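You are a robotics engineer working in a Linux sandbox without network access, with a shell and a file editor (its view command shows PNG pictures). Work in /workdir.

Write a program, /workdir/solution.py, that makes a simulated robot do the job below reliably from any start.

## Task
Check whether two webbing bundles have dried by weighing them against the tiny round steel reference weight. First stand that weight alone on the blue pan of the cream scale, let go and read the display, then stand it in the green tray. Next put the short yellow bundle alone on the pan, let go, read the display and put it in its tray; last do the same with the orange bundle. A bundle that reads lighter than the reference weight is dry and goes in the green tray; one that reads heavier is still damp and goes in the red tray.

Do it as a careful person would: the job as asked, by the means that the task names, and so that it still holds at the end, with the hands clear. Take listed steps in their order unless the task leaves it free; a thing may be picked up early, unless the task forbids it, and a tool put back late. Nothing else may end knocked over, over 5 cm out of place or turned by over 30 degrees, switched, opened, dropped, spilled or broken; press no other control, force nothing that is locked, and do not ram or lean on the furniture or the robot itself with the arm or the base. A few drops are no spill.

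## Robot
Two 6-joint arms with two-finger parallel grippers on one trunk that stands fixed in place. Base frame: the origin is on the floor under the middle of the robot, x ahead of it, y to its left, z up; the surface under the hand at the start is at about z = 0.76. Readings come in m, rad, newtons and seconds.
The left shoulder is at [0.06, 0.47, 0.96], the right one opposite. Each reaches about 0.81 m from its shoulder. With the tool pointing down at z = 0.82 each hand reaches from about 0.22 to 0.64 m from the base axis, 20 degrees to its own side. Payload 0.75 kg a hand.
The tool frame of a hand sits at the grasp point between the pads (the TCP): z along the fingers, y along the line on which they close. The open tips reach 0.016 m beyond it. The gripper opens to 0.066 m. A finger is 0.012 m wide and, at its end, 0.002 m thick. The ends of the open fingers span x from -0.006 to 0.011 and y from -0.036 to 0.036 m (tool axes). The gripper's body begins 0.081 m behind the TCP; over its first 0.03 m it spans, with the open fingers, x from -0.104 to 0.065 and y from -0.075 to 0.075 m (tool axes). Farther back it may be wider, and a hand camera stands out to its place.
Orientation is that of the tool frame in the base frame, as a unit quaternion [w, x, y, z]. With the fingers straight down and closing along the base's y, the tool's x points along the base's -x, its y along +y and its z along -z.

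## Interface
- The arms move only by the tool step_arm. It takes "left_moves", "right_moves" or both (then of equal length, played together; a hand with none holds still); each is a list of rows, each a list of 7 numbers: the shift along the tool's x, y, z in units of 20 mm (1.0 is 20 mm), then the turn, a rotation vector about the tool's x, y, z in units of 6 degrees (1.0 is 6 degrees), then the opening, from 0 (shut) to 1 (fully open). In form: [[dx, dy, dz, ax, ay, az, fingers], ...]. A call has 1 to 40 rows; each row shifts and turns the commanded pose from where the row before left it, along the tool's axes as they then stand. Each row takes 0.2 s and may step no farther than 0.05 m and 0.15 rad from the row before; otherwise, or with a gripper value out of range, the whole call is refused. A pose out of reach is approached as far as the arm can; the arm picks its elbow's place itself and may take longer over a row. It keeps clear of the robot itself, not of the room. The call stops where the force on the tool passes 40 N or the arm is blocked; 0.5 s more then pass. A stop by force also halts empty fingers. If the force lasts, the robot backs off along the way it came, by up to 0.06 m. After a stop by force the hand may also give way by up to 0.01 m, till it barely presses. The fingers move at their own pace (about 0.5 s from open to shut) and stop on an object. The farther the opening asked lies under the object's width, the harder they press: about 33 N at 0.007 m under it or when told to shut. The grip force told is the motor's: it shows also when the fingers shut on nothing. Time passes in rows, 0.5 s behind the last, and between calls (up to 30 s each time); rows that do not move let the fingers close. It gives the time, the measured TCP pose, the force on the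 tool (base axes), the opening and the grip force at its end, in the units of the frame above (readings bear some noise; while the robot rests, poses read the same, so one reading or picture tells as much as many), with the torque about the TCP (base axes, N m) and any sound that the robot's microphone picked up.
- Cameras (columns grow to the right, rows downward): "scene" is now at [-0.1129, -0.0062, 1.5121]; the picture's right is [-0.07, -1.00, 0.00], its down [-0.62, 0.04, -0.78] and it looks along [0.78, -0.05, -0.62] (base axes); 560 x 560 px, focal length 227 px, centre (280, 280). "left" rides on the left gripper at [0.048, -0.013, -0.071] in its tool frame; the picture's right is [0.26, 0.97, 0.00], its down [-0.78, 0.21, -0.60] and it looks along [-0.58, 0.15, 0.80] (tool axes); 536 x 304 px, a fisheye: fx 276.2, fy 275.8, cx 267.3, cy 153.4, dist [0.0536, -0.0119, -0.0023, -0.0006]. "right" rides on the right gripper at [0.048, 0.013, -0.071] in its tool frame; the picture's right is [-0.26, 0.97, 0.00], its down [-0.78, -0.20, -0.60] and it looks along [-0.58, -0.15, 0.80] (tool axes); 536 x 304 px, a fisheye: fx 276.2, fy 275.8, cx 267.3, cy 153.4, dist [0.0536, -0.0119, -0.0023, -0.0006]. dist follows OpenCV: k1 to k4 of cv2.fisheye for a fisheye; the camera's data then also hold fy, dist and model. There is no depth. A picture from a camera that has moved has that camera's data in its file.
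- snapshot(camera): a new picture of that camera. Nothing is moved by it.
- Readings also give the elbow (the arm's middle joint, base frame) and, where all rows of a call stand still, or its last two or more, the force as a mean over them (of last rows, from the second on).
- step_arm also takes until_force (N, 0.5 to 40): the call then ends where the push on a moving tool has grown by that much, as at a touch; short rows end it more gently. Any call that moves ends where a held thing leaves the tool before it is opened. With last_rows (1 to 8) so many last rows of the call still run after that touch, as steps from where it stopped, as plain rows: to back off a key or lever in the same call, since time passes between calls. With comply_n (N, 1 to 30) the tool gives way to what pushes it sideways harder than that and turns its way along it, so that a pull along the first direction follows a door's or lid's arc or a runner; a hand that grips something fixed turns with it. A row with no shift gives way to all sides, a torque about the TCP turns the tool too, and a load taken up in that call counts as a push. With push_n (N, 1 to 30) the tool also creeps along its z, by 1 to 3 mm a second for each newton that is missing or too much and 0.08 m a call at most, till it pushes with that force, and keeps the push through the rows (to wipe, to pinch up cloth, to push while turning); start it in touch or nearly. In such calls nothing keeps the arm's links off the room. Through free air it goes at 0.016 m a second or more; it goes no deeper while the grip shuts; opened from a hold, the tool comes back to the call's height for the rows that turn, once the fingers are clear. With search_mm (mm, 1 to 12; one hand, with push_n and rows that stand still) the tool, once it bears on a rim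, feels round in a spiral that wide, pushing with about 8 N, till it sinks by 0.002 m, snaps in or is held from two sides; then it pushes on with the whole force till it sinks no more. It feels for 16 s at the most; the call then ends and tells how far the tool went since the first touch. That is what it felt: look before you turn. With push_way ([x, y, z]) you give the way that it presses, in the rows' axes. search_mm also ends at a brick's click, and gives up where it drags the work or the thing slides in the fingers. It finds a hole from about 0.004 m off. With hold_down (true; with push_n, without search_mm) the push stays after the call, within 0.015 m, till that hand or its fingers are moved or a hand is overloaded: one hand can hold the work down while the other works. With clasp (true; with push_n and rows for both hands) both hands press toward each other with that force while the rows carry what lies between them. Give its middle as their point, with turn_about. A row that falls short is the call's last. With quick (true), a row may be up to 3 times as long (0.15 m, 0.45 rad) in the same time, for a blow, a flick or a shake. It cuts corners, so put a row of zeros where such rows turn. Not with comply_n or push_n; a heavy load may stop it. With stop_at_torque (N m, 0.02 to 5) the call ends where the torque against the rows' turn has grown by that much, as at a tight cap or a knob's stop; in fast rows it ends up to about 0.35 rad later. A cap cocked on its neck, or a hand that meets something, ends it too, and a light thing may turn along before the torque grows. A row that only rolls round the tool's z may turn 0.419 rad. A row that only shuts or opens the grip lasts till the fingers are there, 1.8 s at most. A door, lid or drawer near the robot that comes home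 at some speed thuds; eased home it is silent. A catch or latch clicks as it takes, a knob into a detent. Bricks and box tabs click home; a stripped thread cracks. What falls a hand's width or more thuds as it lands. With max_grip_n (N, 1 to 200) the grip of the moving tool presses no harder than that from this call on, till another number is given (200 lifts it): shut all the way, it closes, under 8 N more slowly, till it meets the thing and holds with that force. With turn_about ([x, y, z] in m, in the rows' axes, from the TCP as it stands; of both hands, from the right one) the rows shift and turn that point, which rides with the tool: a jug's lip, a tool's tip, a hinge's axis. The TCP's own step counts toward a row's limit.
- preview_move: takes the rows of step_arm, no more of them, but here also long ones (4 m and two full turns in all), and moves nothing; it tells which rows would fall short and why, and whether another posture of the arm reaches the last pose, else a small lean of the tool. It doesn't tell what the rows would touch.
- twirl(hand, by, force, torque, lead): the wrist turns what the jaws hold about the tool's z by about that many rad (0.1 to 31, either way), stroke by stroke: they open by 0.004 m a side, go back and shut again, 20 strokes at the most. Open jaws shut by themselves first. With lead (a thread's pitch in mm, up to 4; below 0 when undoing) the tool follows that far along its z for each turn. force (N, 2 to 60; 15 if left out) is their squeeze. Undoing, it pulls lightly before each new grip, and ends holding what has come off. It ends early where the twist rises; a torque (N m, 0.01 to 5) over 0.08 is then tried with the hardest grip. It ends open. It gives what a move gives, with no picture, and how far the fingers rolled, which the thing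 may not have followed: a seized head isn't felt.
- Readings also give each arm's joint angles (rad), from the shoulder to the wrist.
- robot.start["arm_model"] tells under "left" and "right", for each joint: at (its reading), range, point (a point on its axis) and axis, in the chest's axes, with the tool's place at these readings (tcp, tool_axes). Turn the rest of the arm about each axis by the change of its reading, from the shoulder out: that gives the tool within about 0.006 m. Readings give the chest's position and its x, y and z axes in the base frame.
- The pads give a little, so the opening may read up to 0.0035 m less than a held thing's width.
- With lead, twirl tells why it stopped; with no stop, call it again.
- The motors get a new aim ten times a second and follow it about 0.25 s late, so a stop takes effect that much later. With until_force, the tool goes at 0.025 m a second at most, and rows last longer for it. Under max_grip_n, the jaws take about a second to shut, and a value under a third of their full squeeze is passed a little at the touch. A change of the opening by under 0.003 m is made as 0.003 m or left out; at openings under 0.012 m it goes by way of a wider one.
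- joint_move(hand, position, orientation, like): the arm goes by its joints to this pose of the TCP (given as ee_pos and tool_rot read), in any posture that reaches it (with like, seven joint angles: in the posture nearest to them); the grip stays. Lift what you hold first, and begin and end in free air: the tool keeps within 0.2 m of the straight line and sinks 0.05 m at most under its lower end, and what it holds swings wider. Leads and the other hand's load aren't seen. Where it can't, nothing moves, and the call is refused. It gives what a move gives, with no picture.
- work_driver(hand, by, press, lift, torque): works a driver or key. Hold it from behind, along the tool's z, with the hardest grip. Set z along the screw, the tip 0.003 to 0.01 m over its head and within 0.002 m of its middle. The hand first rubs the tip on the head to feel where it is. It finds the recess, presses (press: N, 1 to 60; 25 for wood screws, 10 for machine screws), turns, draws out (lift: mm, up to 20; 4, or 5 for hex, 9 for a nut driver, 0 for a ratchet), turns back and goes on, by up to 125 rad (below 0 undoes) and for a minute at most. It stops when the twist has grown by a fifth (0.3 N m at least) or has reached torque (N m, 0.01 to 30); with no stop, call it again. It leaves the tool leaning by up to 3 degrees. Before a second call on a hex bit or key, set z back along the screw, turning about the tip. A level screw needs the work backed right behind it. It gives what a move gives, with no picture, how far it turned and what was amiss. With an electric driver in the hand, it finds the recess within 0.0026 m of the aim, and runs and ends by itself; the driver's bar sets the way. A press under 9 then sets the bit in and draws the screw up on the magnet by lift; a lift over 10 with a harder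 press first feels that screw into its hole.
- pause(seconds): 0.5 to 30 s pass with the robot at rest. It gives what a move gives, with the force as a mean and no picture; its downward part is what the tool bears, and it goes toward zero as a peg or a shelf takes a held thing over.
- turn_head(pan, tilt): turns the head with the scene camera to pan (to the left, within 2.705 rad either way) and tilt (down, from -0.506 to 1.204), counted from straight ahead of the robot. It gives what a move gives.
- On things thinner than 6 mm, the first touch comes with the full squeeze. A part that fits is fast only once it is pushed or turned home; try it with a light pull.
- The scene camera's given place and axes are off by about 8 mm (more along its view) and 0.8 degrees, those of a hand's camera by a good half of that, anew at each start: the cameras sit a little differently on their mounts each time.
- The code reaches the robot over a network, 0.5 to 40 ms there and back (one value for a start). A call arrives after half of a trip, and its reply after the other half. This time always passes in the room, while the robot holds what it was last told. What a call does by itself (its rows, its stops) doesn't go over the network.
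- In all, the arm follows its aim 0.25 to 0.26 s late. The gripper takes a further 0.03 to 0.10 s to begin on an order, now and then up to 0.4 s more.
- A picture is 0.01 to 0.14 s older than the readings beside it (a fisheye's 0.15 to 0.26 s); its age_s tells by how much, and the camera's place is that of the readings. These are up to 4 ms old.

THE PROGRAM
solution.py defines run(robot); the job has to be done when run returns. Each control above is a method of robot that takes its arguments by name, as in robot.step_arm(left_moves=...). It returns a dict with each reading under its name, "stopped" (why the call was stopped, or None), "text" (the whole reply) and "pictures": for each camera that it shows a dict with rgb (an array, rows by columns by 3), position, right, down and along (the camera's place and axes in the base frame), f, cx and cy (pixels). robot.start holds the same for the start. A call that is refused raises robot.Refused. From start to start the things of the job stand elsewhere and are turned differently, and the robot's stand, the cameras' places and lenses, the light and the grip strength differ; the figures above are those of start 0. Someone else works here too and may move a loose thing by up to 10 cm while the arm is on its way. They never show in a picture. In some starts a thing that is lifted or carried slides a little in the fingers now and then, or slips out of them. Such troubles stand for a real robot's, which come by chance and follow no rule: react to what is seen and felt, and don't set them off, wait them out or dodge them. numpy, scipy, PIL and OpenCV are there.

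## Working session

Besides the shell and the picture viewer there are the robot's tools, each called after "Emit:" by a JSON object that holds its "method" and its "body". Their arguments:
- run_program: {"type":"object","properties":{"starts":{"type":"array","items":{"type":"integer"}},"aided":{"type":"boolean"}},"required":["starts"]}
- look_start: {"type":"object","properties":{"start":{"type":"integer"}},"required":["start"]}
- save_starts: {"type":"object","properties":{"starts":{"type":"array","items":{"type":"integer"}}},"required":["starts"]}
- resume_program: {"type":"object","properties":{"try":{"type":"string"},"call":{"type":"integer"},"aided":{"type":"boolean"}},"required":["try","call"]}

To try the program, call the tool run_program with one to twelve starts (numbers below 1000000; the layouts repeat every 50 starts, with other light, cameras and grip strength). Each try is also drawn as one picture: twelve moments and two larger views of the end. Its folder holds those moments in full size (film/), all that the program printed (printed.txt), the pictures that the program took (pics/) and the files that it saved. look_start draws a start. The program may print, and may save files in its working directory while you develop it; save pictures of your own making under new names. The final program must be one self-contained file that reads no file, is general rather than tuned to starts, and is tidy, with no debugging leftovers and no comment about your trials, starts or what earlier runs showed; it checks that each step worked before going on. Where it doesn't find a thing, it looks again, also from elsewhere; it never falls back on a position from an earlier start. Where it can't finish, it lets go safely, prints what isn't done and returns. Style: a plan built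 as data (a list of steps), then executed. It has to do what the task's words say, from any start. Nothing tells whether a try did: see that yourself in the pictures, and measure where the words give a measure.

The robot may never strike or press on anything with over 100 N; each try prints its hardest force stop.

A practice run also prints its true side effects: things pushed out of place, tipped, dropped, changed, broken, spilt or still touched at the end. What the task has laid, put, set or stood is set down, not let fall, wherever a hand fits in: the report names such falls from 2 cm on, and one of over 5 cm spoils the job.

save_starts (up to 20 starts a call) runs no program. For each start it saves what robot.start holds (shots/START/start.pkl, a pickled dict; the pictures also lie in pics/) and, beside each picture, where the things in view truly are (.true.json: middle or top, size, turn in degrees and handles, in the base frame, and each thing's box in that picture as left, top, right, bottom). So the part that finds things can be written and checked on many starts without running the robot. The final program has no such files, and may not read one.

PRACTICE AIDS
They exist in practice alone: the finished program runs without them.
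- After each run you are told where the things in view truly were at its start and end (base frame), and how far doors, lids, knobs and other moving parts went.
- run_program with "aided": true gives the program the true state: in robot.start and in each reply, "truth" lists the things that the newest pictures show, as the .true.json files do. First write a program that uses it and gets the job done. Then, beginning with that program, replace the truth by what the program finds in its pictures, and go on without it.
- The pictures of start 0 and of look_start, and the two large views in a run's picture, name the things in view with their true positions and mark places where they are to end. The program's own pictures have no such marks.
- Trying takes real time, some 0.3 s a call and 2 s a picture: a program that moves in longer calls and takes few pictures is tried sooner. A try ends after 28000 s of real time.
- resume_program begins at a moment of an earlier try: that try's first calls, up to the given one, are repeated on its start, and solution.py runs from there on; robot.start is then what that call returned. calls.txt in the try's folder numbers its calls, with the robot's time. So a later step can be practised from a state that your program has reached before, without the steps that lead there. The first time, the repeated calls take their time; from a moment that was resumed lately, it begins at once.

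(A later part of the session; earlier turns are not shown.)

Emit:
{"method": "run_program", "body": {"starts": [36,37,38,39,40,42,43,44,45,47,48,49], "aided": true}}

```text
start 36: the program ran to its end; ended at 454 s after 270 calls; force stops 0; side effects: none; picture: runs/025_start36/film.png
truly, at the start (base frame, m): check weight middle [0.35, -0.465, 0.78], turned -81.0 degrees; counting scale pan top [0.58, 0.043, 0.864], turned -90.0 degrees; green pass tray top [0.45, -0.28, 0.764], turned 90.0 degrees; webbing bundle middle [0.476, -0.493, 0.772], turned 63.0 degrees; webbing bundle middle [0.336, 0.34, 0.775], turned -84.0 degrees; red reject tray top [0.52, 0.33, 0.764], turned 90.0 degrees; counting scale tare button middle [0.383, -0.047, 0.829], slid to -0.0 (shut 0.0, open 0.004); pass tray middle [0.45, -0.28, 0.79], turned 90.0 degrees; counting scale middle [0.525, 0.043, 0.812], turned -90.0 degrees; webbing bundle middle [0.679, -0.28, 0.864], turned 92.0 degrees; reject tray middle [0.52, 0.33, 0.79], turned 90.0 degrees
truly, at the end (base frame, m): check weight middle [0.454, -0.354, 0.784], turned 119.0 degrees; counting scale pan top [0.58, 0.043, 0.864], turned -90.0 degrees; green pass tray top [0.454, -0.279, 0.764], turned 90.0 degrees; webbing bundle middle [0.483, -0.29, 0.776], turned -60.0 degrees; webbing bundle middle [0.535, 0.326, 0.779], turned -90.0 degrees; red reject tray top [0.521, 0.33, 0.764], turned 90.0 degrees; pass tray middle [0.454, -0.279, 0.79], turned 90.0 degrees; reject tray middle [0.521, 0.33, 0.79], turned 90.0 degrees
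truly, parts that move: counting scale tare button slides from 0 (shut) to 4 (open) mm: -0 at the start, -0 to -0 on the way, -0 at the end
weight: set down, scale
weight: reads 100 g
setback: weight is not seen where it was
weight: set down, green
yellow: set down, scale
yellow: reads 72 g
yellow: set down, green
orange: set down, scale
orange: reads 160 g
orange: set down, red
Done: weight in the green tray, yellow in the green tray, orange in the red tray
calls 270 pictures 78 time 454.4

start 37: the program ran to its end; ended at 427 s after 260 calls; force stops 0; side effects: none; picture: runs/025_start37/film.png
truly, at the start (base frame, m): check weight middle [0.385, -0.437, 0.78], turned -72.0 degrees; counting scale pan top [0.58, 0.042, 0.864], turned -90.0 degrees; green pass tray top [0.45, -0.28, 0.764], turned 90.0 degrees; webbing bundle middle [0.481, -0.499, 0.772], turned -105.0 degrees; webbing bundle middle [0.328, 0.318, 0.775], turned -84.0 degrees; red reject tray top [0.52, 0.33, 0.764], turned 90.0 degrees; counting scale tare button middle [0.383, -0.048, 0.829], slid to -0.0 (shut 0.0, open 0.004); counting scale middle [0.525, 0.042, 0.812], turned -90.0 degrees; pass tray middle [0.45, -0.28, 0.79], turned 90.0 degrees; reject tray middle [0.52, 0.33, 0.79], turned 90.0 degrees; webbing bundle middle [0.679, -0.28, 0.864], turned 92.0 degrees
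truly, at the end (base frame, m): check weight middle [0.44, -0.205, 0.784], turned -58.0 degrees; counting scale pan top [0.58, 0.043, 0.864], turned -90.0 degrees; green pass tray top [0.454, -0.278, 0.764], turned 90.0 degrees; webbing bundle middle [0.468, -0.315, 0.776], turned 151.0 degrees; webbing bundle middle [0.535, 0.329, 0.779], turned -90.0 degrees; red reject tray top [0.521, 0.33, 0.764], turned 90.0 degrees; pass tray middle [0.454, -0.278, 0.79], turned 90.0 degrees; reject tray middle [0.521, 0.33, 0.79], turned 90.0 degrees
truly, parts that move: counting scale tare button slides from 0 (shut) to 4 (open) mm: -0 at the start, -0 to -0 on the way, -0 at the end
weight: set down, scale
weight: reads 100 g
weight: set down, green
yellow: set down, scale
yellow: reads 72 g
yellow: set down, green
orange: set down, scale
orange: reads 160 g
orange: set down, red
Done: weight in the green tray, yellow in the green tray, orange in the red tray
calls 260 pictures 77 time 426.8

start 38: the program ran to its end; ended at 431 s after 255 calls; force stops 0; side effects: none; picture: runs/025_start38/film.png
truly, at the start (base frame, m): check weight middle [0.399, -0.533, 0.78], turned 64.0 degrees; counting scale pan top [0.58, -0.008, 0.864], turned -90.0 degrees; green pass tray top [0.45, -0.33, 0.764], turned 90.0 degrees; webbing bundle middle [0.491, -0.542, 0.772], turned 95.0 degrees; webbing bundle middle [0.345, 0.333, 0.775], turned 83.0 degrees; red reject tray top [0.52, 0.28, 0.764], turned 90.0 degrees; counting scale tare button middle [0.383, -0.098, 0.829], slid to -0.0 (shut 0.0, open 0.004); counting scale middle [0.525, -0.008, 0.812], turned -90.0 degrees; pass tray middle [0.45, -0.33, 0.79], turned 90.0 degrees; reject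 tray middle [0.52, 0.28, 0.79], turned 90.0 degrees; webbing bundle middle [0.679, -0.33, 0.864], turned 92.0 degrees; webbing bundle middle [0.679, -0.33, 0.784], turned 90.0 degrees
truly, at the end (base frame, m): check weight middle [0.44, -0.254, 0.784], turned 66.0 degrees; counting scale pan top [0.58, -0.007, 0.864], turned -90.0 degrees; green pass tray top [0.452, -0.329, 0.764], turned 90.0 degrees; webbing bundle middle [0.468, -0.355, 0.776], turned 136.0 degrees; webbing bundle middle [0.522, 0.253, 0.779], turned -89.0 degrees; red reject tray top [0.522, 0.275, 0.764], turned 91.0 degrees; pass tray middle [0.452, -0.329, 0.79], turned 90.0 degrees; reject tray middle [0.522, 0.275, 0.79], turned 91.0 degrees; counting scale tare button middle [0.383, -0.098, 0.829], slid to -0.0 (shut 0.0, open 0.004)
truly, parts that move: counting scale tare button slides from 0 (shut) to 4 (open) mm: -0 at the start, -0 to -0 on the way, -0 at the end
weight: set down, scale
weight: reads 100 g
weight: set down, green
yellow: set down, scale
yellow: reads 72 g
yellow: set down, green
orange: set down, scale
orange: reads 160 g
orange: set down, red
Done: weight in the green tray, yellow in the green tray, orange in the red tray
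calls 255 pictures 74 time 430.6

start 39: the program ran to its end; ended at 444 s after 264 calls; force stops 0; side effects: none; picture: runs/025_start39/film.png
truly, at the start (base frame, m): check weight middle [0.358, -0.454, 0.78], turned 142.0 degrees; counting scale pan top [0.58, 0.042, 0.864], turned -90.0 degrees; green pass tray top [0.45, -0.28, 0.764], turned 90.0 degrees; webbing bundle middle [0.446, -0.497, 0.772], turned 108.0 degrees; webbing bundle middle [0.35, 0.32, 0.775], turned 90.0 degrees; red reject tray top [0.52, 0.33, 0.764], turned 90.0 degrees; counting scale tare button middle [0.383, -0.048, 0.829], slid to -0.0 (shut 0.0, open 0.004); pass tray middle [0.45, -0.28, 0.79], turned 90.0 degrees; counting scale middle [0.525, 0.042, 0.812], turned -90.0 degrees; webbing bundle middle [0.679, -0.28, 0.864], turned 92.0 degrees; webbing bundle middle [0.679, -0.28, 0.784], turned 90.0 degrees; reject tray middle [0.52, 0.33, 0.79], turned 90.0 degrees
truly, at the end (base frame, m): check weight middle [0.427, -0.204, 0.784], turned 161.0 degrees; counting scale pan top [0.58, 0.043, 0.864], turned -90.0 degrees; green pass tray top [0.453, -0.278, 0.764], turned 90.0 degrees; webbing bundle middle [0.472, -0.315, 0.776], turned -29.0 degrees; webbing bundle middle [0.537, 0.317, 0.779], turned -90.0 degrees; red reject tray top [0.52, 0.33, 0.764], turned 90.0 degrees; pass tray middle [0.453, -0.278, 0.79], turned 90.0 degrees; reject tray middle [0.52, 0.33, 0.79], turned 90.0 degrees
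truly, parts that move: counting scale tare button slides from 0 (shut) to 4 (open) mm: -0 at the start, -0 to -0 on the way, -0 at the end
weight: set down, scale
weight: reads 100 g
weight: set down, green
yellow: set down, scale
yellow: reads 72 g
yellow: set down, green
orange: set down, scale
orange: reads 160 g
orange: set down, red
Done: weight in the green tray, yellow in the green tray, orange in the red tray
calls 264 pictures 75 time 443.7

start 40: the program ran to its end; ended at 424 s after 265 calls; force stops 0; side effects: none; picture: runs/025_start40/film.png
truly, at the start (base frame, m): check weight middle [0.346, -0.489, 0.78], turned -106.0 degrees; counting scale pan top [0.58, -0.008, 0.864], turned -90.0 degrees; green pass tray top [0.45, -0.33, 0.764], turned 90.0 degrees; webbing bundle middle [0.475, -0.505, 0.772], turned 170.0 degrees; webbing bundle middle [0.326, 0.293, 0.775], turned 100.0 degrees; red reject tray top [0.52, 0.28, 0.764], turned 90.0 degrees; pass tray middle [0.45, -0.33, 0.79], turned 90.0 degrees; counting scale tare button middle [0.383, -0.098, 0.829], slid to -0.0 (shut 0.0, open 0.004); counting scale middle [0.525, -0.008, 0.812], turned -90.0 degrees; webbing bundle middle [0.679, -0.33, 0.864], turned 92.0 degrees; webbing bundle middle [0.679, -0.33, 0.784], turned 90.0 degrees
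truly, at the end (base frame, m): check weight middle [0.441, -0.251, 0.784], turned -97.0 degrees; counting scale pan top [0.58, -0.007, 0.864], turned -90.0 degrees; green pass tray top [0.453, -0.329, 0.764], turned 90.0 degrees; webbing bundle middle [0.463, -0.356, 0.776], turned 135.0 degrees; webbing bundle middle [0.522, 0.261, 0.779], turned 90.0 degrees; red reject tray top [0.521, 0.279, 0.764], turned 90.0 degrees; pass tray middle [0.453, -0.329, 0.79], turned 90.0 degrees; counting scale tare button middle [0.383, -0.097, 0.829], slid to -0.0 (shut 0.0, open 0.004); reject tray middle [0.521, 0.279, 0.79], turned 90.0 degrees
truly, parts that move: counting scale tare button slides from 0 (shut) to 4 (open) mm: -0 at the start, -0 to -0 on the way, -0 at the end
weight: set down, scale
weight: reads 100 g
weight: set down, green
yellow: set down, scale
yellow: reads 72 g
yellow: set down, green
orange: set down, scale
orange: reads 160 g
orange: set down, red
Done: weight in the green tray, yellow in the green tray, orange in the red tray
calls 265 pictures 78 time 423.5

start 42: the program ran to its end; ended at 546 s after 322 calls; force stops 0; side effects: none; picture: runs/025_start42/film.png
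truly, at the start (base frame, m): check weight middle [0.332, -0.45, 0.78], turned -131.0 degrees; counting scale pan top [0.58, 0.042, 0.864], turned -90.0 degrees; green pass tray top [0.45, -0.28, 0.764], turned 90.0 degrees; webbing bundle middle [0.48, -0.498, 0.772], turned 82.0 degrees; webbing bundle middle [0.35, 0.32, 0.775], turned 90.0 degrees; red reject tray top [0.52, 0.33, 0.764], turned 90.0 degrees; pass tray middle [0.45, -0.28, 0.79], turned 90.0 degrees; counting scale tare button middle [0.383, -0.048, 0.829], slid to -0.0 (shut 0.0, open 0.004); webbing bundle middle [0.679, -0.28, 0.864], turned 92.0 degrees; counting scale middle [0.525, 0.042, 0.812], turned -90.0 degrees; webbing bundle middle [0.679, -0.28, 0.784], turned 90.0 degrees; webbing bundle middle [0.649, -0.585, 0.864], turned 88.0 degrees; webbing bundle middle [0.79, -0.28, 0.864], turned 91.0 degrees
truly, at the end (base frame, m): check weight middle [0.455, -0.203, 0.784], turned -131.0 degrees; counting scale pan top [0.58, 0.042, 0.864], turned -90.0 degrees; green pass tray top [0.451, -0.28, 0.764], turned 90.0 degrees; webbing bundle middle [0.468, -0.307, 0.776], turned -44.0 degrees; webbing bundle middle [0.539, 0.318, 0.779], turned 90.0 degrees; red reject tray top [0.523, 0.329, 0.764], turned 90.0 degrees; pass tray middle [0.451, -0.28, 0.79], turned 90.0 degrees; reject tray middle [0.523, 0.329, 0.79], turned 90.0 degrees
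truly, parts that move: counting scale tare button slides from 0 (shut) to 4 (open) mm: -0 at the start, -0 to -0 on the way, -0 at the end
weight: set down, scale
weight: reads 100 g
weight: set down, green
yellow: set down, scale
yellow: reads 72 g
yellow: set down, green
orange: set down, scale
orange: reads 160 g
setback: orange is not seen where it was
setback: orange has shifted in the fingers on its way down
orange: set down, red
Done: weight in the green tray, yellow in the green tray, orange in the red tray
calls 322 pictures 94 time 545.7

start 43: the program ran to its end; ended at 516 s after 302 calls; force stops 0; side effects: none; picture: runs/025_start43/film.png
truly, at the start (base frame, m): check weight middle [0.322, -0.419, 0.78], turned -168.0 degrees; counting scale pan top [0.58, 0.092, 0.864], turned -90.0 degrees; green pass tray top [0.45, -0.23, 0.764], turned 90.0 degrees; webbing bundle middle [0.479, -0.441, 0.772], turned 121.0 degrees; webbing bundle middle [0.318, 0.397, 0.775], turned 92.0 degrees; red reject tray top [0.52, 0.38, 0.764], turned 90.0 degrees; counting scale tare button middle [0.383, 0.002, 0.829], slid to -0.0 (shut 0.0, open 0.004); pass tray middle [0.45, -0.23, 0.79], turned 90.0 degrees; counting scale middle [0.525, 0.092, 0.812], turned -90.0 degrees; webbing bundle middle [0.679, -0.23, 0.864], turned 92.0 degrees; reject tray middle [0.52, 0.38, 0.79], turned 90.0 degrees
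truly, at the end (base frame, m): check weight middle [0.429, -0.151, 0.784], turned -138.0 degrees; counting scale pan top [0.58, 0.092, 0.864], turned -90.0 degrees; green pass tray top [0.452, -0.229, 0.764], turned 90.0 degrees; webbing bundle middle [0.481, -0.257, 0.776], turned 136.0 degrees; webbing bundle middle [0.536, 0.383, 0.779], turned 91.0 degrees; red reject tray top [0.521, 0.38, 0.764], turned 90.0 degrees; reject tray middle [0.521, 0.38, 0.79], turned 90.0 degrees; pass tray middle [0.452, -0.229, 0.79], turned 90.0 degrees; block weight middle [0.39, -0.75, 0.81], turned 90.0 degrees; webbing bundle middle [0.649, -0.535, 0.864], turned 88.0 degrees
truly, parts that move: counting scale tare button slides from 0 (shut) to 4 (open) mm: -0 at the start, -0 to -0 on the way, -0 at the end
weight: set down, scale
weight: reads 100 g
weight: set down, green
yellow: set down, scale
yellow: reads 72 g
setback: the right hand met something on its way down
yellow: set down, green
orange: set down, scale
orange: reads 160 g
orange: set down, red
Done: weight in the green tray, yellow in the green tray, orange in the red tray
calls 302 pictures 88 time 515.6

start 44: the program ran to its end; ended at 476 s after 277 calls; force stops 0; side effects: none; picture: runs/025_start44/film.png
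truly, at the start (base frame, m): check weight middle [0.318, -0.43, 0.78], turned -39.0 degrees; counting scale pan top [0.58, 0.092, 0.864], turned -90.0 degrees; green pass tray top [0.45, -0.23, 0.764], turned 90.0 degrees; webbing bundle middle [0.465, -0.449, 0.772], turned 33.0 degrees; webbing bundle middle [0.336, 0.413, 0.775], turned 106.0 degrees; red reject tray top [0.52, 0.38, 0.764], turned 90.0 degrees; counting scale tare button middle [0.383, 0.002, 0.829], slid to -0.0 (shut 0.0, open 0.004); counting scale middle [0.525, 0.092, 0.812], turned -90.0 degrees; pass tray middle [0.45, -0.23, 0.79], turned 90.0 degrees; reject tray middle [0.52, 0.38, 0.79], turned 90.0 degrees
truly, at the end (base frame, m): check weight middle [0.429, -0.151, 0.784], turned -25.0 degrees; counting scale pan top [0.58, 0.093, 0.864], turned -90.0 degrees; green pass tray top [0.452, -0.228, 0.764], turned 90.0 degrees; webbing bundle middle [0.483, -0.194, 0.776], turned 59.0 degrees; webbing bundle middle [0.534, 0.376, 0.779], turned 90.0 degrees; red reject tray top [0.52, 0.38, 0.764], turned 90.0 degrees; pass tray middle [0.452, -0.228, 0.79], turned 90.0 degrees; reject tray middle [0.52, 0.38, 0.79], turned 90.0 degrees
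truly, parts that move: counting scale tare button slides from 0 (shut) to 4 (open) mm: -0 at the start, -0 to -0 on the way, -0 at the end
weight: set down, scale
weight: reads 100 g
weight: set down, green
yellow: set down, scale
yellow: reads 72 g
setback: yellow is not seen where it was
yellow: set down, green
orange: set down, scale
orange: reads 160 g
orange: set down, red
Done: weight in the green tray, yellow in the green tray, orange in the red tray
calls 277 pictures 80 time 476.1

start 45: the program ran to its end; ended at 515 s after 304 calls; force stops 0; side effects: none; picture: runs/025_start45/film.png
truly, at the start (base frame, m): check weight middle [0.328, -0.46, 0.78], turned 34.0 degrees; counting scale pan top [0.58, 0.042, 0.864], turned -90.0 degrees; green pass tray top [0.45, -0.28, 0.764], turned 90.0 degrees; webbing bundle middle [0.475, -0.455, 0.772], turned 170.0 degrees; webbing bundle middle [0.35, 0.32, 0.775], turned 90.0 degrees; red reject tray top [0.52, 0.33, 0.764], turned 90.0 degrees; counting scale tare button middle [0.383, -0.048, 0.829], slid to -0.0 (shut 0.0, open 0.004); counting scale middle [0.525, 0.042, 0.812], turned -90.0 degrees; pass tray middle [0.45, -0.28, 0.79], turned 90.0 degrees; reject tray middle [0.52, 0.33, 0.79], turned 90.0 degrees
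truly, at the end (base frame, m): check weight middle [0.373, -0.249, 0.784], turned 26.0 degrees; counting scale pan top [0.58, 0.043, 0.864], turned -90.0 degrees; green pass tray top [0.451, -0.279, 0.764], turned 90.0 degrees; webbing bundle middle [0.467, -0.316, 0.776], turned 150.0 degrees; webbing bundle middle [0.542, 0.319, 0.779], turned -91.0 degrees; red reject tray top [0.521, 0.33, 0.764], turned 90.0 degrees; pass tray middle [0.451, -0.279, 0.79], turned 90.0 degrees; reject tray middle [0.521, 0.33, 0.79], turned 90.0 degrees
truly, parts that move: counting scale tare button slides from 0 (shut) to 4 (open) mm: -0 at the start, -0 to -0 on the way, -0 at the end
weight: set down, scale
weight: reads 100 g
weight: set down, green
yellow: set down, scale
yellow: reads 72 g
yellow: set down, green
orange: set down, scale
orange: reads 160 g
orange: set down, red
Done: weight in the green tray, yellow in the green tray, orange in the red tray
calls 304 pictures 84 time 515.0

start 47: the program ran to its end; ended at 499 s after 293 calls; force stops 0; side effects: none; picture: runs/025_start47/film.png
truly, at the start (base frame, m): check weight middle [0.311, -0.459, 0.78], turned -30.0 degrees; counting scale pan top [0.58, 0.042, 0.864], turned -90.0 degrees; green pass tray top [0.45, -0.28, 0.764], turned 90.0 degrees; webbing bundle middle [0.475, -0.455, 0.772], turned 170.0 degrees; webbing bundle middle [0.35, 0.32, 0.775], turned 90.0 degrees; red reject tray top [0.52, 0.33, 0.764], turned 90.0 degrees; counting scale tare button middle [0.383, -0.048, 0.829], slid to -0.0 (shut 0.0, open 0.004); counting scale middle [0.525, 0.042, 0.812], turned -90.0 degrees; pass tray middle [0.45, -0.28, 0.79], turned 90.0 degrees; reject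 tray middle [0.52, 0.33, 0.79], turned 90.0 degrees; webbing bundle middle [0.679, -0.28, 0.864], turned 92.0 degrees
truly, at the end (base frame, m): check weight middle [0.445, -0.203, 0.784], turned -30.0 degrees; counting scale pan top [0.58, 0.043, 0.864], turned -90.0 degrees; green pass tray top [0.453, -0.278, 0.764], turned 90.0 degrees; webbing bundle middle [0.47, -0.309, 0.776], turned 135.0 degrees; webbing bundle middle [0.537, 0.329, 0.779], turned -89.0 degrees; red reject tray top [0.52, 0.33, 0.764], turned 90.0 degrees; pass tray middle [0.453, -0.278, 0.79], turned 90.0 degrees; reject tray middle [0.52, 0.33, 0.79], turned 90.0 degrees
truly, parts that move: counting scale tare button slides from 0 (shut) to 4 (open) mm: -0 at the start, -0 to -0 on the way, -0 at the end
weight: set down, scale
weight: reads 100 g
weight: set down, green
yellow: set down, scale
yellow: reads 72 g
yellow: set down, green
orange: set down, scale
orange: reads 160 g
orange: set down, red
Done: weight in the green tray, yellow in the green tray, orange in the red tray
calls 293 pictures 82 time 498.8

start 48: the program ran to its end; ended at 423 s after 251 calls; force stops 0; side effects: none; picture: runs/025_start48/film.png
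truly, at the start (base frame, m): check weight middle [0.313, -0.431, 0.78], turned -160.0 degrees; counting scale pan top [0.58, 0.042, 0.864], turned -90.0 degrees; green pass tray top [0.45, -0.28, 0.764], turned 90.0 degrees; webbing bundle middle [0.455, -0.47, 0.772], turned -14.0 degrees; webbing bundle middle [0.35, 0.32, 0.775], turned 90.0 degrees; red reject tray top [0.52, 0.33, 0.764], turned 90.0 degrees; counting scale tare button middle [0.383, -0.048, 0.829], slid to -0.0 (shut 0.0, open 0.004); pass tray middle [0.45, -0.28, 0.79], turned 90.0 degrees; counting scale middle [0.525, 0.042, 0.812], turned -90.0 degrees; webbing bundle middle [0.679, -0.28, 0.864], turned 92.0 degrees
truly, at the end (base frame, m): check weight middle [0.488, -0.338, 0.784], turned 67.0 degrees; counting scale pan top [0.58, 0.043, 0.864], turned -90.0 degrees; green pass tray top [0.452, -0.28, 0.764], turned 90.0 degrees; webbing bundle middle [0.424, -0.292, 0.776], turned -105.0 degrees; webbing bundle middle [0.539, 0.335, 0.779], turned 91.0 degrees; red reject tray top [0.525, 0.329, 0.764], turned 90.0 degrees; pass tray middle [0.452, -0.28, 0.79], turned 90.0 degrees; reject tray middle [0.525, 0.329, 0.79], turned 90.0 degrees
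truly, parts that move: counting scale tare button slides from 0 (shut) to 4 (open) mm: -0 at the start, -0 to -0 on the way, -0 at the end
weight: set down, scale
weight: reads 100 g
weight: set down, green
yellow: set down, scale
yellow: reads 72 g
yellow: set down, green
orange: set down, scale
orange: reads 160 g
orange: set down, red
Done: weight in the green tray, yellow in the green tray, orange in the red tray
calls 251 pictures 73 time 422.7

start 49: the program ran to its end; ended at 626 s after 386 calls; force stops 13, the hardest at 40 N; side effects: none; picture: runs/025_start49/film.png
truly, at the start (base frame, m): check weight middle [0.339, -0.456, 0.78], turned -124.0 degrees; counting scale pan top [0.58, 0.042, 0.864], turned -90.0 degrees; green pass tray top [0.45, -0.28, 0.764], turned 90.0 degrees; webbing bundle middle [0.447, -0.469, 0.772], turned -4.0 degrees; webbing bundle middle [0.34, 0.378, 0.775], turned -99.0 degrees; red reject tray top [0.52, 0.33, 0.764], turned 90.0 degrees; counting scale tare button middle [0.383, -0.048, 0.829], slid to -0.0 (shut 0.0, open 0.004); counting scale middle [0.525, 0.042, 0.812], turned -90.0 degrees; pass tray middle [0.45, -0.28, 0.79], turned 90.0 degrees; webbing bundle middle [0.679, -0.28, 0.864], turned 92.0 degrees; reject tray middle [0.52, 0.33, 0.79], turned 90.0 degrees; webbing bundle middle [0.679, -0.28, 0.784], turned 90.0 degrees
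truly, at the end (base frame, m): check weight middle [0.439, -0.206, 0.784], turned -94.0 degrees; counting scale pan top [0.58, 0.042, 0.864], turned -90.0 degrees; green pass tray top [0.452, -0.279, 0.764], turned 90.0 degrees; webbing bundle middle [0.48, -0.265, 0.776], turned 59.0 degrees; webbing bundle middle [0.549, 0.329, 0.779], turned 90.0 degrees; red reject tray top [0.521, 0.329, 0.764], turned 90.0 degrees; pass tray middle [0.452, -0.279, 0.79], turned 90.0 degrees; reject tray middle [0.521, 0.329, 0.79], turned 90.0 degrees
truly, parts that move: counting scale tare button slides from 0 (shut) to 4 (open) mm: -0 at the start, -0 to -0 on the way, -0 at the end
 are from after the stop); the commanded pose is now the measured one
setback: the left arm stopped: stopped in row 4 (left hand): the force on the tool passed its limit at 40 N (the readings are from after the stop); the commanded pose is now the measured one
setback: the left arm stopped: stopped in row 7 (left hand): the force on the tool passed its limit at 40 N (the readings are from after the stop); the commanded pose is now the measured one
setback: the left arm stopped: stopped in row 3 (left hand): the force on the tool passed its limit at 40 N (the readings are from after the stop); the commanded pose is now the measured one
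setback: the left arm stopped: stopped in row 8 (left hand): the force on the tool passed its limit at 40 N (the readings are from after the stop); the commanded pose is now the measured one
setback: the left arm stopped: stopped in row 4 (left hand): the force on the tool passed its limit at 40 N (the readings are from after the stop); the commanded pose is now the measured one
setback: the left arm stopped: stopped in row 11 (left hand): the force on the tool passed its limit at 40 N (the readings are from after the stop); the commanded pose is now the measured one
setback: the left arm stopped: stopped in row 4 (left hand): the force on the tool passed its limit at 40 N (the readings are from after the stop); the commanded pose is now the measured one
setback: the left arm stopped: stopped in row 4 (left hand): the force on the tool passed its limit at 40 N (the readings are from after the stop); the commanded pose is now the measured one
setback: the left arm stopped: stopped in row 4 (left hand): the force on the tool passed its limit at 40 N (the readings are from after the stop); the commanded pose is now the measured one
setback: the left arm stopped: stopped in row 3 (left hand): the force on the tool passed its limit at 40 N (the readings are from after the stop); the commanded pose is now the measured one
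setback: the left arm stopped: stopped in row 4 (left hand): the force on the tool passed its limit at 40 N (the readings are from after the stop); the commanded pose is now the measured one
setback: the left arm stopped: stopped in row 4 (left hand): the force on the tool passed its limit at 40 N (the readings are from after the stop); the commanded pose is now the measured one
orange: set down, red
Done: weight in the green tray, yellow in the green tray, orange in the red tray
calls 386 pictures 108 time 626.5
```

```bash
cd /workdir && grep -n "orange: reads" runs/025_start49/dev.txt; awk '/orange: reads/{f=1} f' runs/025_start49/dev.txt | cut -c1-210 | sed 's/(the readings are.*//' | head -90
```

```text
158:>> orange: reads 160 g
>> orange: reads 160 g
 grip orange left [0.592 0.035 0.89 ] h-63 t40 r-0 op66 gap3 off16 C4.1 ('red', (), False)
 #222 l trav [0.526 0.173 1.002] h-75 t20 r0 err [-2.4 -0.6 9.0] rot [-0.5 -0.7 0.1] F[-7.2 1.9 -1.1] op66.0
 #223   look62 orange ok change [1.6 -17.4 10.7] [-1.4 -0.8 -1.5] true-err [-1.7 13.7 -0.0] z0.879 -0.1 [('o', 0.016, 0.73, True)] 0.2s
 #225   look63 orange ok change [-0.4 -0.1 0.2] [0.0 -0.1 -0.0] true-err [-1.9 13.8 -0.0] z0.879 0.0 [('o', 0.016, 0.91, True)] 0.2s
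 grip orange left [0.591 0.035 0.89 ] h-62 t40 r-0 op66 gap3 off16 C4.0 ('red', (), False)
 #226 l trav [0.561 0.09  0.965] h-62 t40 r-0 err [-1.9 -1.8 12.1] rot [-0.2 -0.8 0.4] F[-2.4 1.8 1.6] op66.0
 #227   look64 orange ok change [3.1 -4.4 1.7] [-0.2 -0.3 -0.3] true-err [-2.1 14.0 -0.0] z0.879 -0.2 [('o', 0.016, 0.92, True)] 0.2s
 #228 l move [0.59  0.035 0.935] h-62 t40 r-0 err [-1.5 -0.6 8.9] rot [-0.2 -0.3 0.4] F[-30.1 18.1 -4.7] op66.0
 #229   look65 orange ok change [1.0 0.1 2.6] [-0.0 -0.3 -0.1] true-err [-1.9 13.9 -0.0] z0.879 -0.4 [('o', 0.016, 0.96, True)] 0.2s
 #230 l move [0.59  0.035 0.92 ] h-62 t40 r-0 err [0.1 0.8 1.4] rot [0.0 0.1 0.1] F[6.4 -4.5 6.4] op66.0
 #231   look66 orange ok change [1.8 0.5 -1.7] [0.0 -0.1 -0.2] true-err [-1.4 13.4 -0.0] z0.879 -0.5 [('o', 0.016, 0.85, True)] 0.4s
 #232 l move [0.591 0.034 0.904] h-63 t40 r-0 err [-0.6 -1.6 2.3] rot [0.0 0.1 -0.1] F[4.6 -1.8 5.8] op66.0
 #233 l move [0.591 0.034 0.89 ] h-63 t40 r-0 err [0.6 0.9 0.8] rot [0.2 -0.2 0.1] F[5.7 -2.2 6.0] op66.0
 #235 l move [0.593 0.035 0.92 ] h-62 t41 r-0 err [0.2 0.9 -8.7] rot [0.0 0.7 -0.2] F[-0.5 1.1 -10.7] op55.5
 #236   look67 orange ok change [0.5 -0.0 0.4] [0.1 1.4 -0.3] true-err [-3.9 12.6 0.9] z0.900 -0.7 [('o', 0.016, 0.93, True)] 0.4s
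   !! 237 stopped in row 3 (left hand): the force on the tool passed its limit at 40 N 
 #237 l trav [0.536 0.322 0.955] h-89 t42 r-0 err [54.7 -285.4 -41.2] rot [-17.3 2.1 -19.9] F[-30.3 17.8 -3.0] op55.5
>> setback: the left arm stopped: stopped in row 3 (left hand): the force on the tool passed its limit at 40 N 
 #238 l move [0.591 0.037 0.954] h-63 t40 r-0 err [0.7 -0.9 13.0] rot [-0.1 -1.4 0.2] F[-2.1 0.6 -11.0] op55.5
 #240   look68 orange ok change [-0.0 -0.0 -0.0] [-0.0 -0.0 0.2] true-err [-2.2 12.8 -0.1] z0.958 -1.0 [('o', 0.016, 0.93, True)] 0.4s
   !! 241 stopped in row 4 (left hand): the force on the tool passed its limit at 40 N 
 #241 l trav [0.57  0.035 0.945] h-61 t42 r-0 err [16.3 4.0 20.6] rot [1.3 1.2 2.1] F[-30.0 18.5 -6.7] op55.5
>> setback: the left arm stopped: stopped in row 4 (left hand): the force on the tool passed its limit at 40 N 
   !! 242 stopped in row 7 (left hand): the force on the tool passed its limit at 40 N 
 #242 l move [0.586 0.039 1.006] h-64 t41 r0 err [-1.5 0.0 -1.5] rot [-0.1 -1.2 0.3] F[-11.4 7.6 -0.8] op55.5
>> setback: the left arm stopped: stopped in row 7 (left hand): the force on the tool passed its limit at 40 N 
 #244   look69 orange ok change [0.0 -0.0 0.0] [0.1 0.0 0.0] true-err [-2.5 13.0 0.0] z0.992 -0.7 [('o', 0.016, 0.93, True)] 0.4s
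   !! 245 stopped in row 3 (left hand): the force on the tool passed its limit at 40 N 
 #245 l trav [0.57  0.035 0.945] h-61 t42 r-0 err [11.0 6.3 57.0] rot [1.4 0.4 2.9] F[-31.1 19.1 -9.3] op55.5
>> setback: the left arm stopped: stopped in row 3 (left hand): the force on the tool passed its limit at 40 N 
   !! 246 stopped in row 8 (left hand): the force on the tool passed its limit at 40 N 
 #246 l move [0.581 0.041 1.042] h-65 t42 r1 err [-4.7 3.3 -3.4] rot [-0.5 -1.2 0.2] F[-7.2 4.9 -1.0] op55.5
>> setback: the left arm stopped: stopped in row 8 (left hand): the force on the tool passed its limit at 40 N 
 #248   look70 orange ok change [-0.0 -0.0 -0.0] [0.0 -0.0 0.5] true-err [-2.2 13.4 0.1] z1.027 -0.3 [('o', 0.016, 0.93, True)] 0.4s
   !! 249 stopped in row 4 (left hand): the force on the tool passed its limit at 40 N 
 #249 l trav [0.588 0.038 0.945] h-46 t42 r-0 err [-15.4 10.7 89.9] rot [10.6 -0.6 14.3] F[-30.3 18.9 -13.0] op55.5
>> setback: the left arm stopped: stopped in row 4 (left hand): the force on the tool passed its limit at 40 N 
   !! 250 stopped in row 11 (left hand): the force on the tool passed its limit at 40 N 
 #250 l move [0.572 0.048 1.075] h-66 t42 r2 err [-8.2 4.9 7.5] rot [-0.6 -1.7 0.2] F[-5.5 3.3 -2.8] op55.5
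>> setback: the left arm stopped: stopped in row 11 (left hand): the force on the tool passed its limit at 40 N 
 #252   look71 orange ok change [-0.0 -0.0 0.0] [0.1 -0.0 0.5] true-err [-1.6 14.8 -0.3] z1.071 0.8 [('o', 0.016, 0.93, True)] 0.4s
   !! 253 stopped in row 4 (left hand): the force on the tool passed its limit at 40 N 
 #253 l trav [0.588 0.037 0.945] h-47 t42 r-0 err [-27.7 17.9 134.2] rot [10.2 -1.8 14.4] F[-28.6 17.7 -14.8] op55.5
>> setback: the left arm stopped: stopped in row 4 (left hand): the force on the tool passed its limit at 40 N 
 #254 l move [0.56  0.055 1.12 ] h-66 t44 r2 err [-11.6 7.8 -2.2] rot [-0.1 -0.4 -0.2] F[0.2 0.1 -11.1] op55.5
 #256   look72 orange ok change [0.0 0.0 -0.0] [0.1 0.0 0.2] true-err [-2.4 14.8 -0.3] z1.106 0.8 [('o', 0.016, 0.93, True)] 0.4s
   !! 257 stopped in row 4 (left hand): the force on the tool passed its limit at 40 N 
 #257 l trav [0.588 0.037 0.945] h-47 t42 r-0 err [-44.1 28.7 168.8] rot [10.1 -1.7 14.5] F[-27.0 16.3 -16.7] op55.5
>> setback: the left arm stopped: stopped in row 4 (left hand): the force on the tool passed its limit at 40 N 
 #258 l move [0.544 0.066 1.154] h-67 t44 r2 err [-12.4 9.0 -0.2] rot [-0.5 -1.3 0.4] F[27.4 -15.4 10.4] op55.5
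 #260   look73 orange ok change [-0.0 -0.0 0.0] [-0.2 -0.0 -0.4] true-err [-1.8 15.4 -0.9] z1.142 0.9 [('o', 0.016, 0.93, True)] 0.4s
 #261 l trav [0.588 0.038 0.945] h-46 t42 r-0 err [1.5 0.4 -1.7] rot [0.1 0.2 -0.1] F[-26.5 18.3 -5.7] op55.5
 #262   look74 orange ok change [-0.1 0.0 -0.0] [-0.1 -0.2 -0.2] true-err [-2.5 12.5 1.3] z0.931 -0.2 [('o', 0.016, 0.91, True)] 0.4s
 #263 l move [0.588 0.037 0.925] h-46 t42 r-0 err [-1.5 0.5 1.5] rot [0.0 0.1 0.1] F[5.8 -1.1 6.2] op55.5
 #275 touch err -0.9 F[8.8 -6.1 -2.0]
 #275 let go [0.587 0.037 0.892] h-47 t43 r0 thing [0.576 0.047 0.865] tilt 1.0
 #277 l move [0.587 0.037 0.932] h-47 t43 r-0 err [0.1 0.2 2.2] rot [0.0 0.1 -0.1] F[1.9 -1.2 -9.2] op65.5
 #278   look75 orange ok change [0.8 3.3 2.1] [0.2 -0.5 -0.1] true-err [-3.2 11.3 0.0] z0.879 -0.5 [('o', 0.016, 0.82, True)] 0.2s
 #279 l trav [0.27 0.42 1.08] h-0 t0 r0 err [3.0 -2.1 2.3] rot [0.4 -0.8 0.0] F[9.7 -3.3 6.1] op65.5
 grip orange left [0.574 0.049 0.891] h-47 t30 r-0 op66 gap3 off-2 C3.0 ('red', (), False)
 #283 l trav [0.463 0.126 1.002] h-45 t20 r0 err [-1.7 4.2 7.1] rot [0.1 -0.7 -0.2] F[-13.3 10.6 -6.8] op65.5
 #284   look77 orange ok change [-9.8 5.2 0.1] [0.2 0.9 0.6] true-err [-3.2 11.3 0.0] z0.879 -0.6 [('o', 0.016, 0.9, True)] 0.2s
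 #286   look78 orange ok change [-0.4 0.1 -0.3] [0.1 -0.1 0.0] true-err [-3.6 11.7 0.0] z0.879 -0.7 [('o', 0.016, 0.91, True)] 0.3s
 grip orange left [0.574 0.049 0.891] h-47 t30 r0 op66 gap3 off-2 C2.9 ('red', (), False)
 #287 l trav [0.539 0.087 0.966] h-47 t30 r0 err [-0.2 3.0 6.0] rot [0.0 -0.5 -0.1] F[-15.2 9.9 -3.8] op65.5
 #288   look79 orange ok change [3.5 -0.5 -1.9] [0.3 -0.5 0.3] true-err [-3.6 11.6 0.0] z0.879 -0.8 [('o', 0.016, 0.93, True)] 0.2s
 #289 l move [0.574 0.049 0.936] h-47 t30 r0 err [-0.1 0.6 1.6] rot [0.2 -0.3 -0.2] F[-28.5 20.7 -5.6] op65.5
 #290   look80 orange ok change [2.4 0.7 0.2] [0.2 -0.5 0.0] true-err [-3.2 11.3 0.0] z0.879 -0.7 [('o', 0.016, 0.95, True)] 0.3s
 #291 l move [0.574 0.049 0.921] h-47 t30 r0 err [-0.3 1.0 0.7] rot [-0.1 0.1 0.4] F[6.3 -3.3 7.9] op65.5
 #292   look81 orange ok change [0.6 -0.1 -0.4] [0.0 0.1 0.0] true-err [-2.9 11.0 0.0] z0.879 -0.6 [('o', 0.016, 0.92, True)] 0.4s
 #293 l move [0.574 0.049 0.905] h-47 t30 r0 err [-0.0 0.5 0.1] rot [0.1 0.2 0.1] F[0.4 0.6 6.2] op65.5
 #294 l move [0.574 0.049 0.891] h-47 t30 r0 err [-0.1 -0.4 0.5] rot [0.3 0.1 0.1] F[5.1 -4.5 6.6] op65.5
 #296 l move [0.574 0.048 0.921] h-47 t30 r-0 err [-0.2 0.9 -3.5] rot [-0.0 0.3 -0.1] F[-1.7 1.0 -10.9] op55.4
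 #297   look82 orange ok change [0.4 -0.0 0.1] [0.1 1.1 0.2] true-err [-2.8 11.5 0.6] z0.905 -0.3 [('o', 0.016, 0.94, True)] 0.4s
   !! 298 stopped in row 4 (left hand): the force on the tool passed its limit at 40 N 
 #298 l trav [0.547 0.341 0.955] h-91 t31 r-0 err [23.3 -289.4 -31.9] rot [-22.2 1.1 -38.1] F[-26.0 19.0 -5.5] op55.4
>> setback: the left arm stopped: stopped in row 4 (left hand): the force on the tool passed its limit at 40 N 
 #299 l move [0.571 0.051 0.964] h-47 t30 r-0 err [1.1 -1.6 7.0] rot [-0.1 -1.2 -0.2] F[-27.7 20.5 -10.0] op55.4
 #301   look83 orange ok change [0.0 0.0 -0.0] [-0.1 0.0 -0.3] true-err [-3.0 12.3 0.4] z0.960 -0.5 [('o', 0.016, 0.94, True)] 0.4s
   !! 302 stopped in row 3 (left hand): the force on the tool passed its limit at 40 N 
 #302 l trav [0.574 0.062 0.946] h-46 t31 r-0 err [-5.3 -10.3 26.1] rot [0.6 0.5 0.6] F[-28.6 21.0 -9.5] op55.4
>> setback: the left arm stopped: stopped in row 3 (left hand): the force on the tool passed its limit at 40 N 
 #303 l move [0.569 0.052 1.012] h-47 t31 r-0 err [-7.5 6.4 5.7] rot [-0.1 -1.1 -0.1] F[6.3 -4.5 -7.5] op55.4
 #305   look84 orange ok change [-0.0 0.0 -0.0] [-0.1 -0.0 -0.3] true-err [-2.9 12.2 0.1] z1.006 -0.9 [('o', 0.016, 0.93, True)] 0.4s
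   !! 306 stopped in row 4 (left hand): the force on the tool passed its limit at 40 N 
 #306 l trav [0.574 0.062 0.946] h-46 t31 r-0 err [-16.4 -2.0 72.2] rot [0.9 -0.7 0.8] F[-29.1 21.9 -12.4] op55.4
>> setback: the left arm stopped: stopped in row 4 (left hand): the force on the tool passed its limit at 40 N 
 #307 l move [0.558 0.06  1.058] h-47 t32 r-0 err [-9.5 7.6 8.7] rot [-0.1 -1.7 0.0] F[20.9 -14.9 2.1] op55.4
 #309   look85 orange ok change [-0.0 0.0 0.0] [-0.0 -0.1 -0.1] true-err [-2.5 13.4 0.1] z1.055 -1.2 [('o', 0.016, 0.93, True)] 0.4s
```

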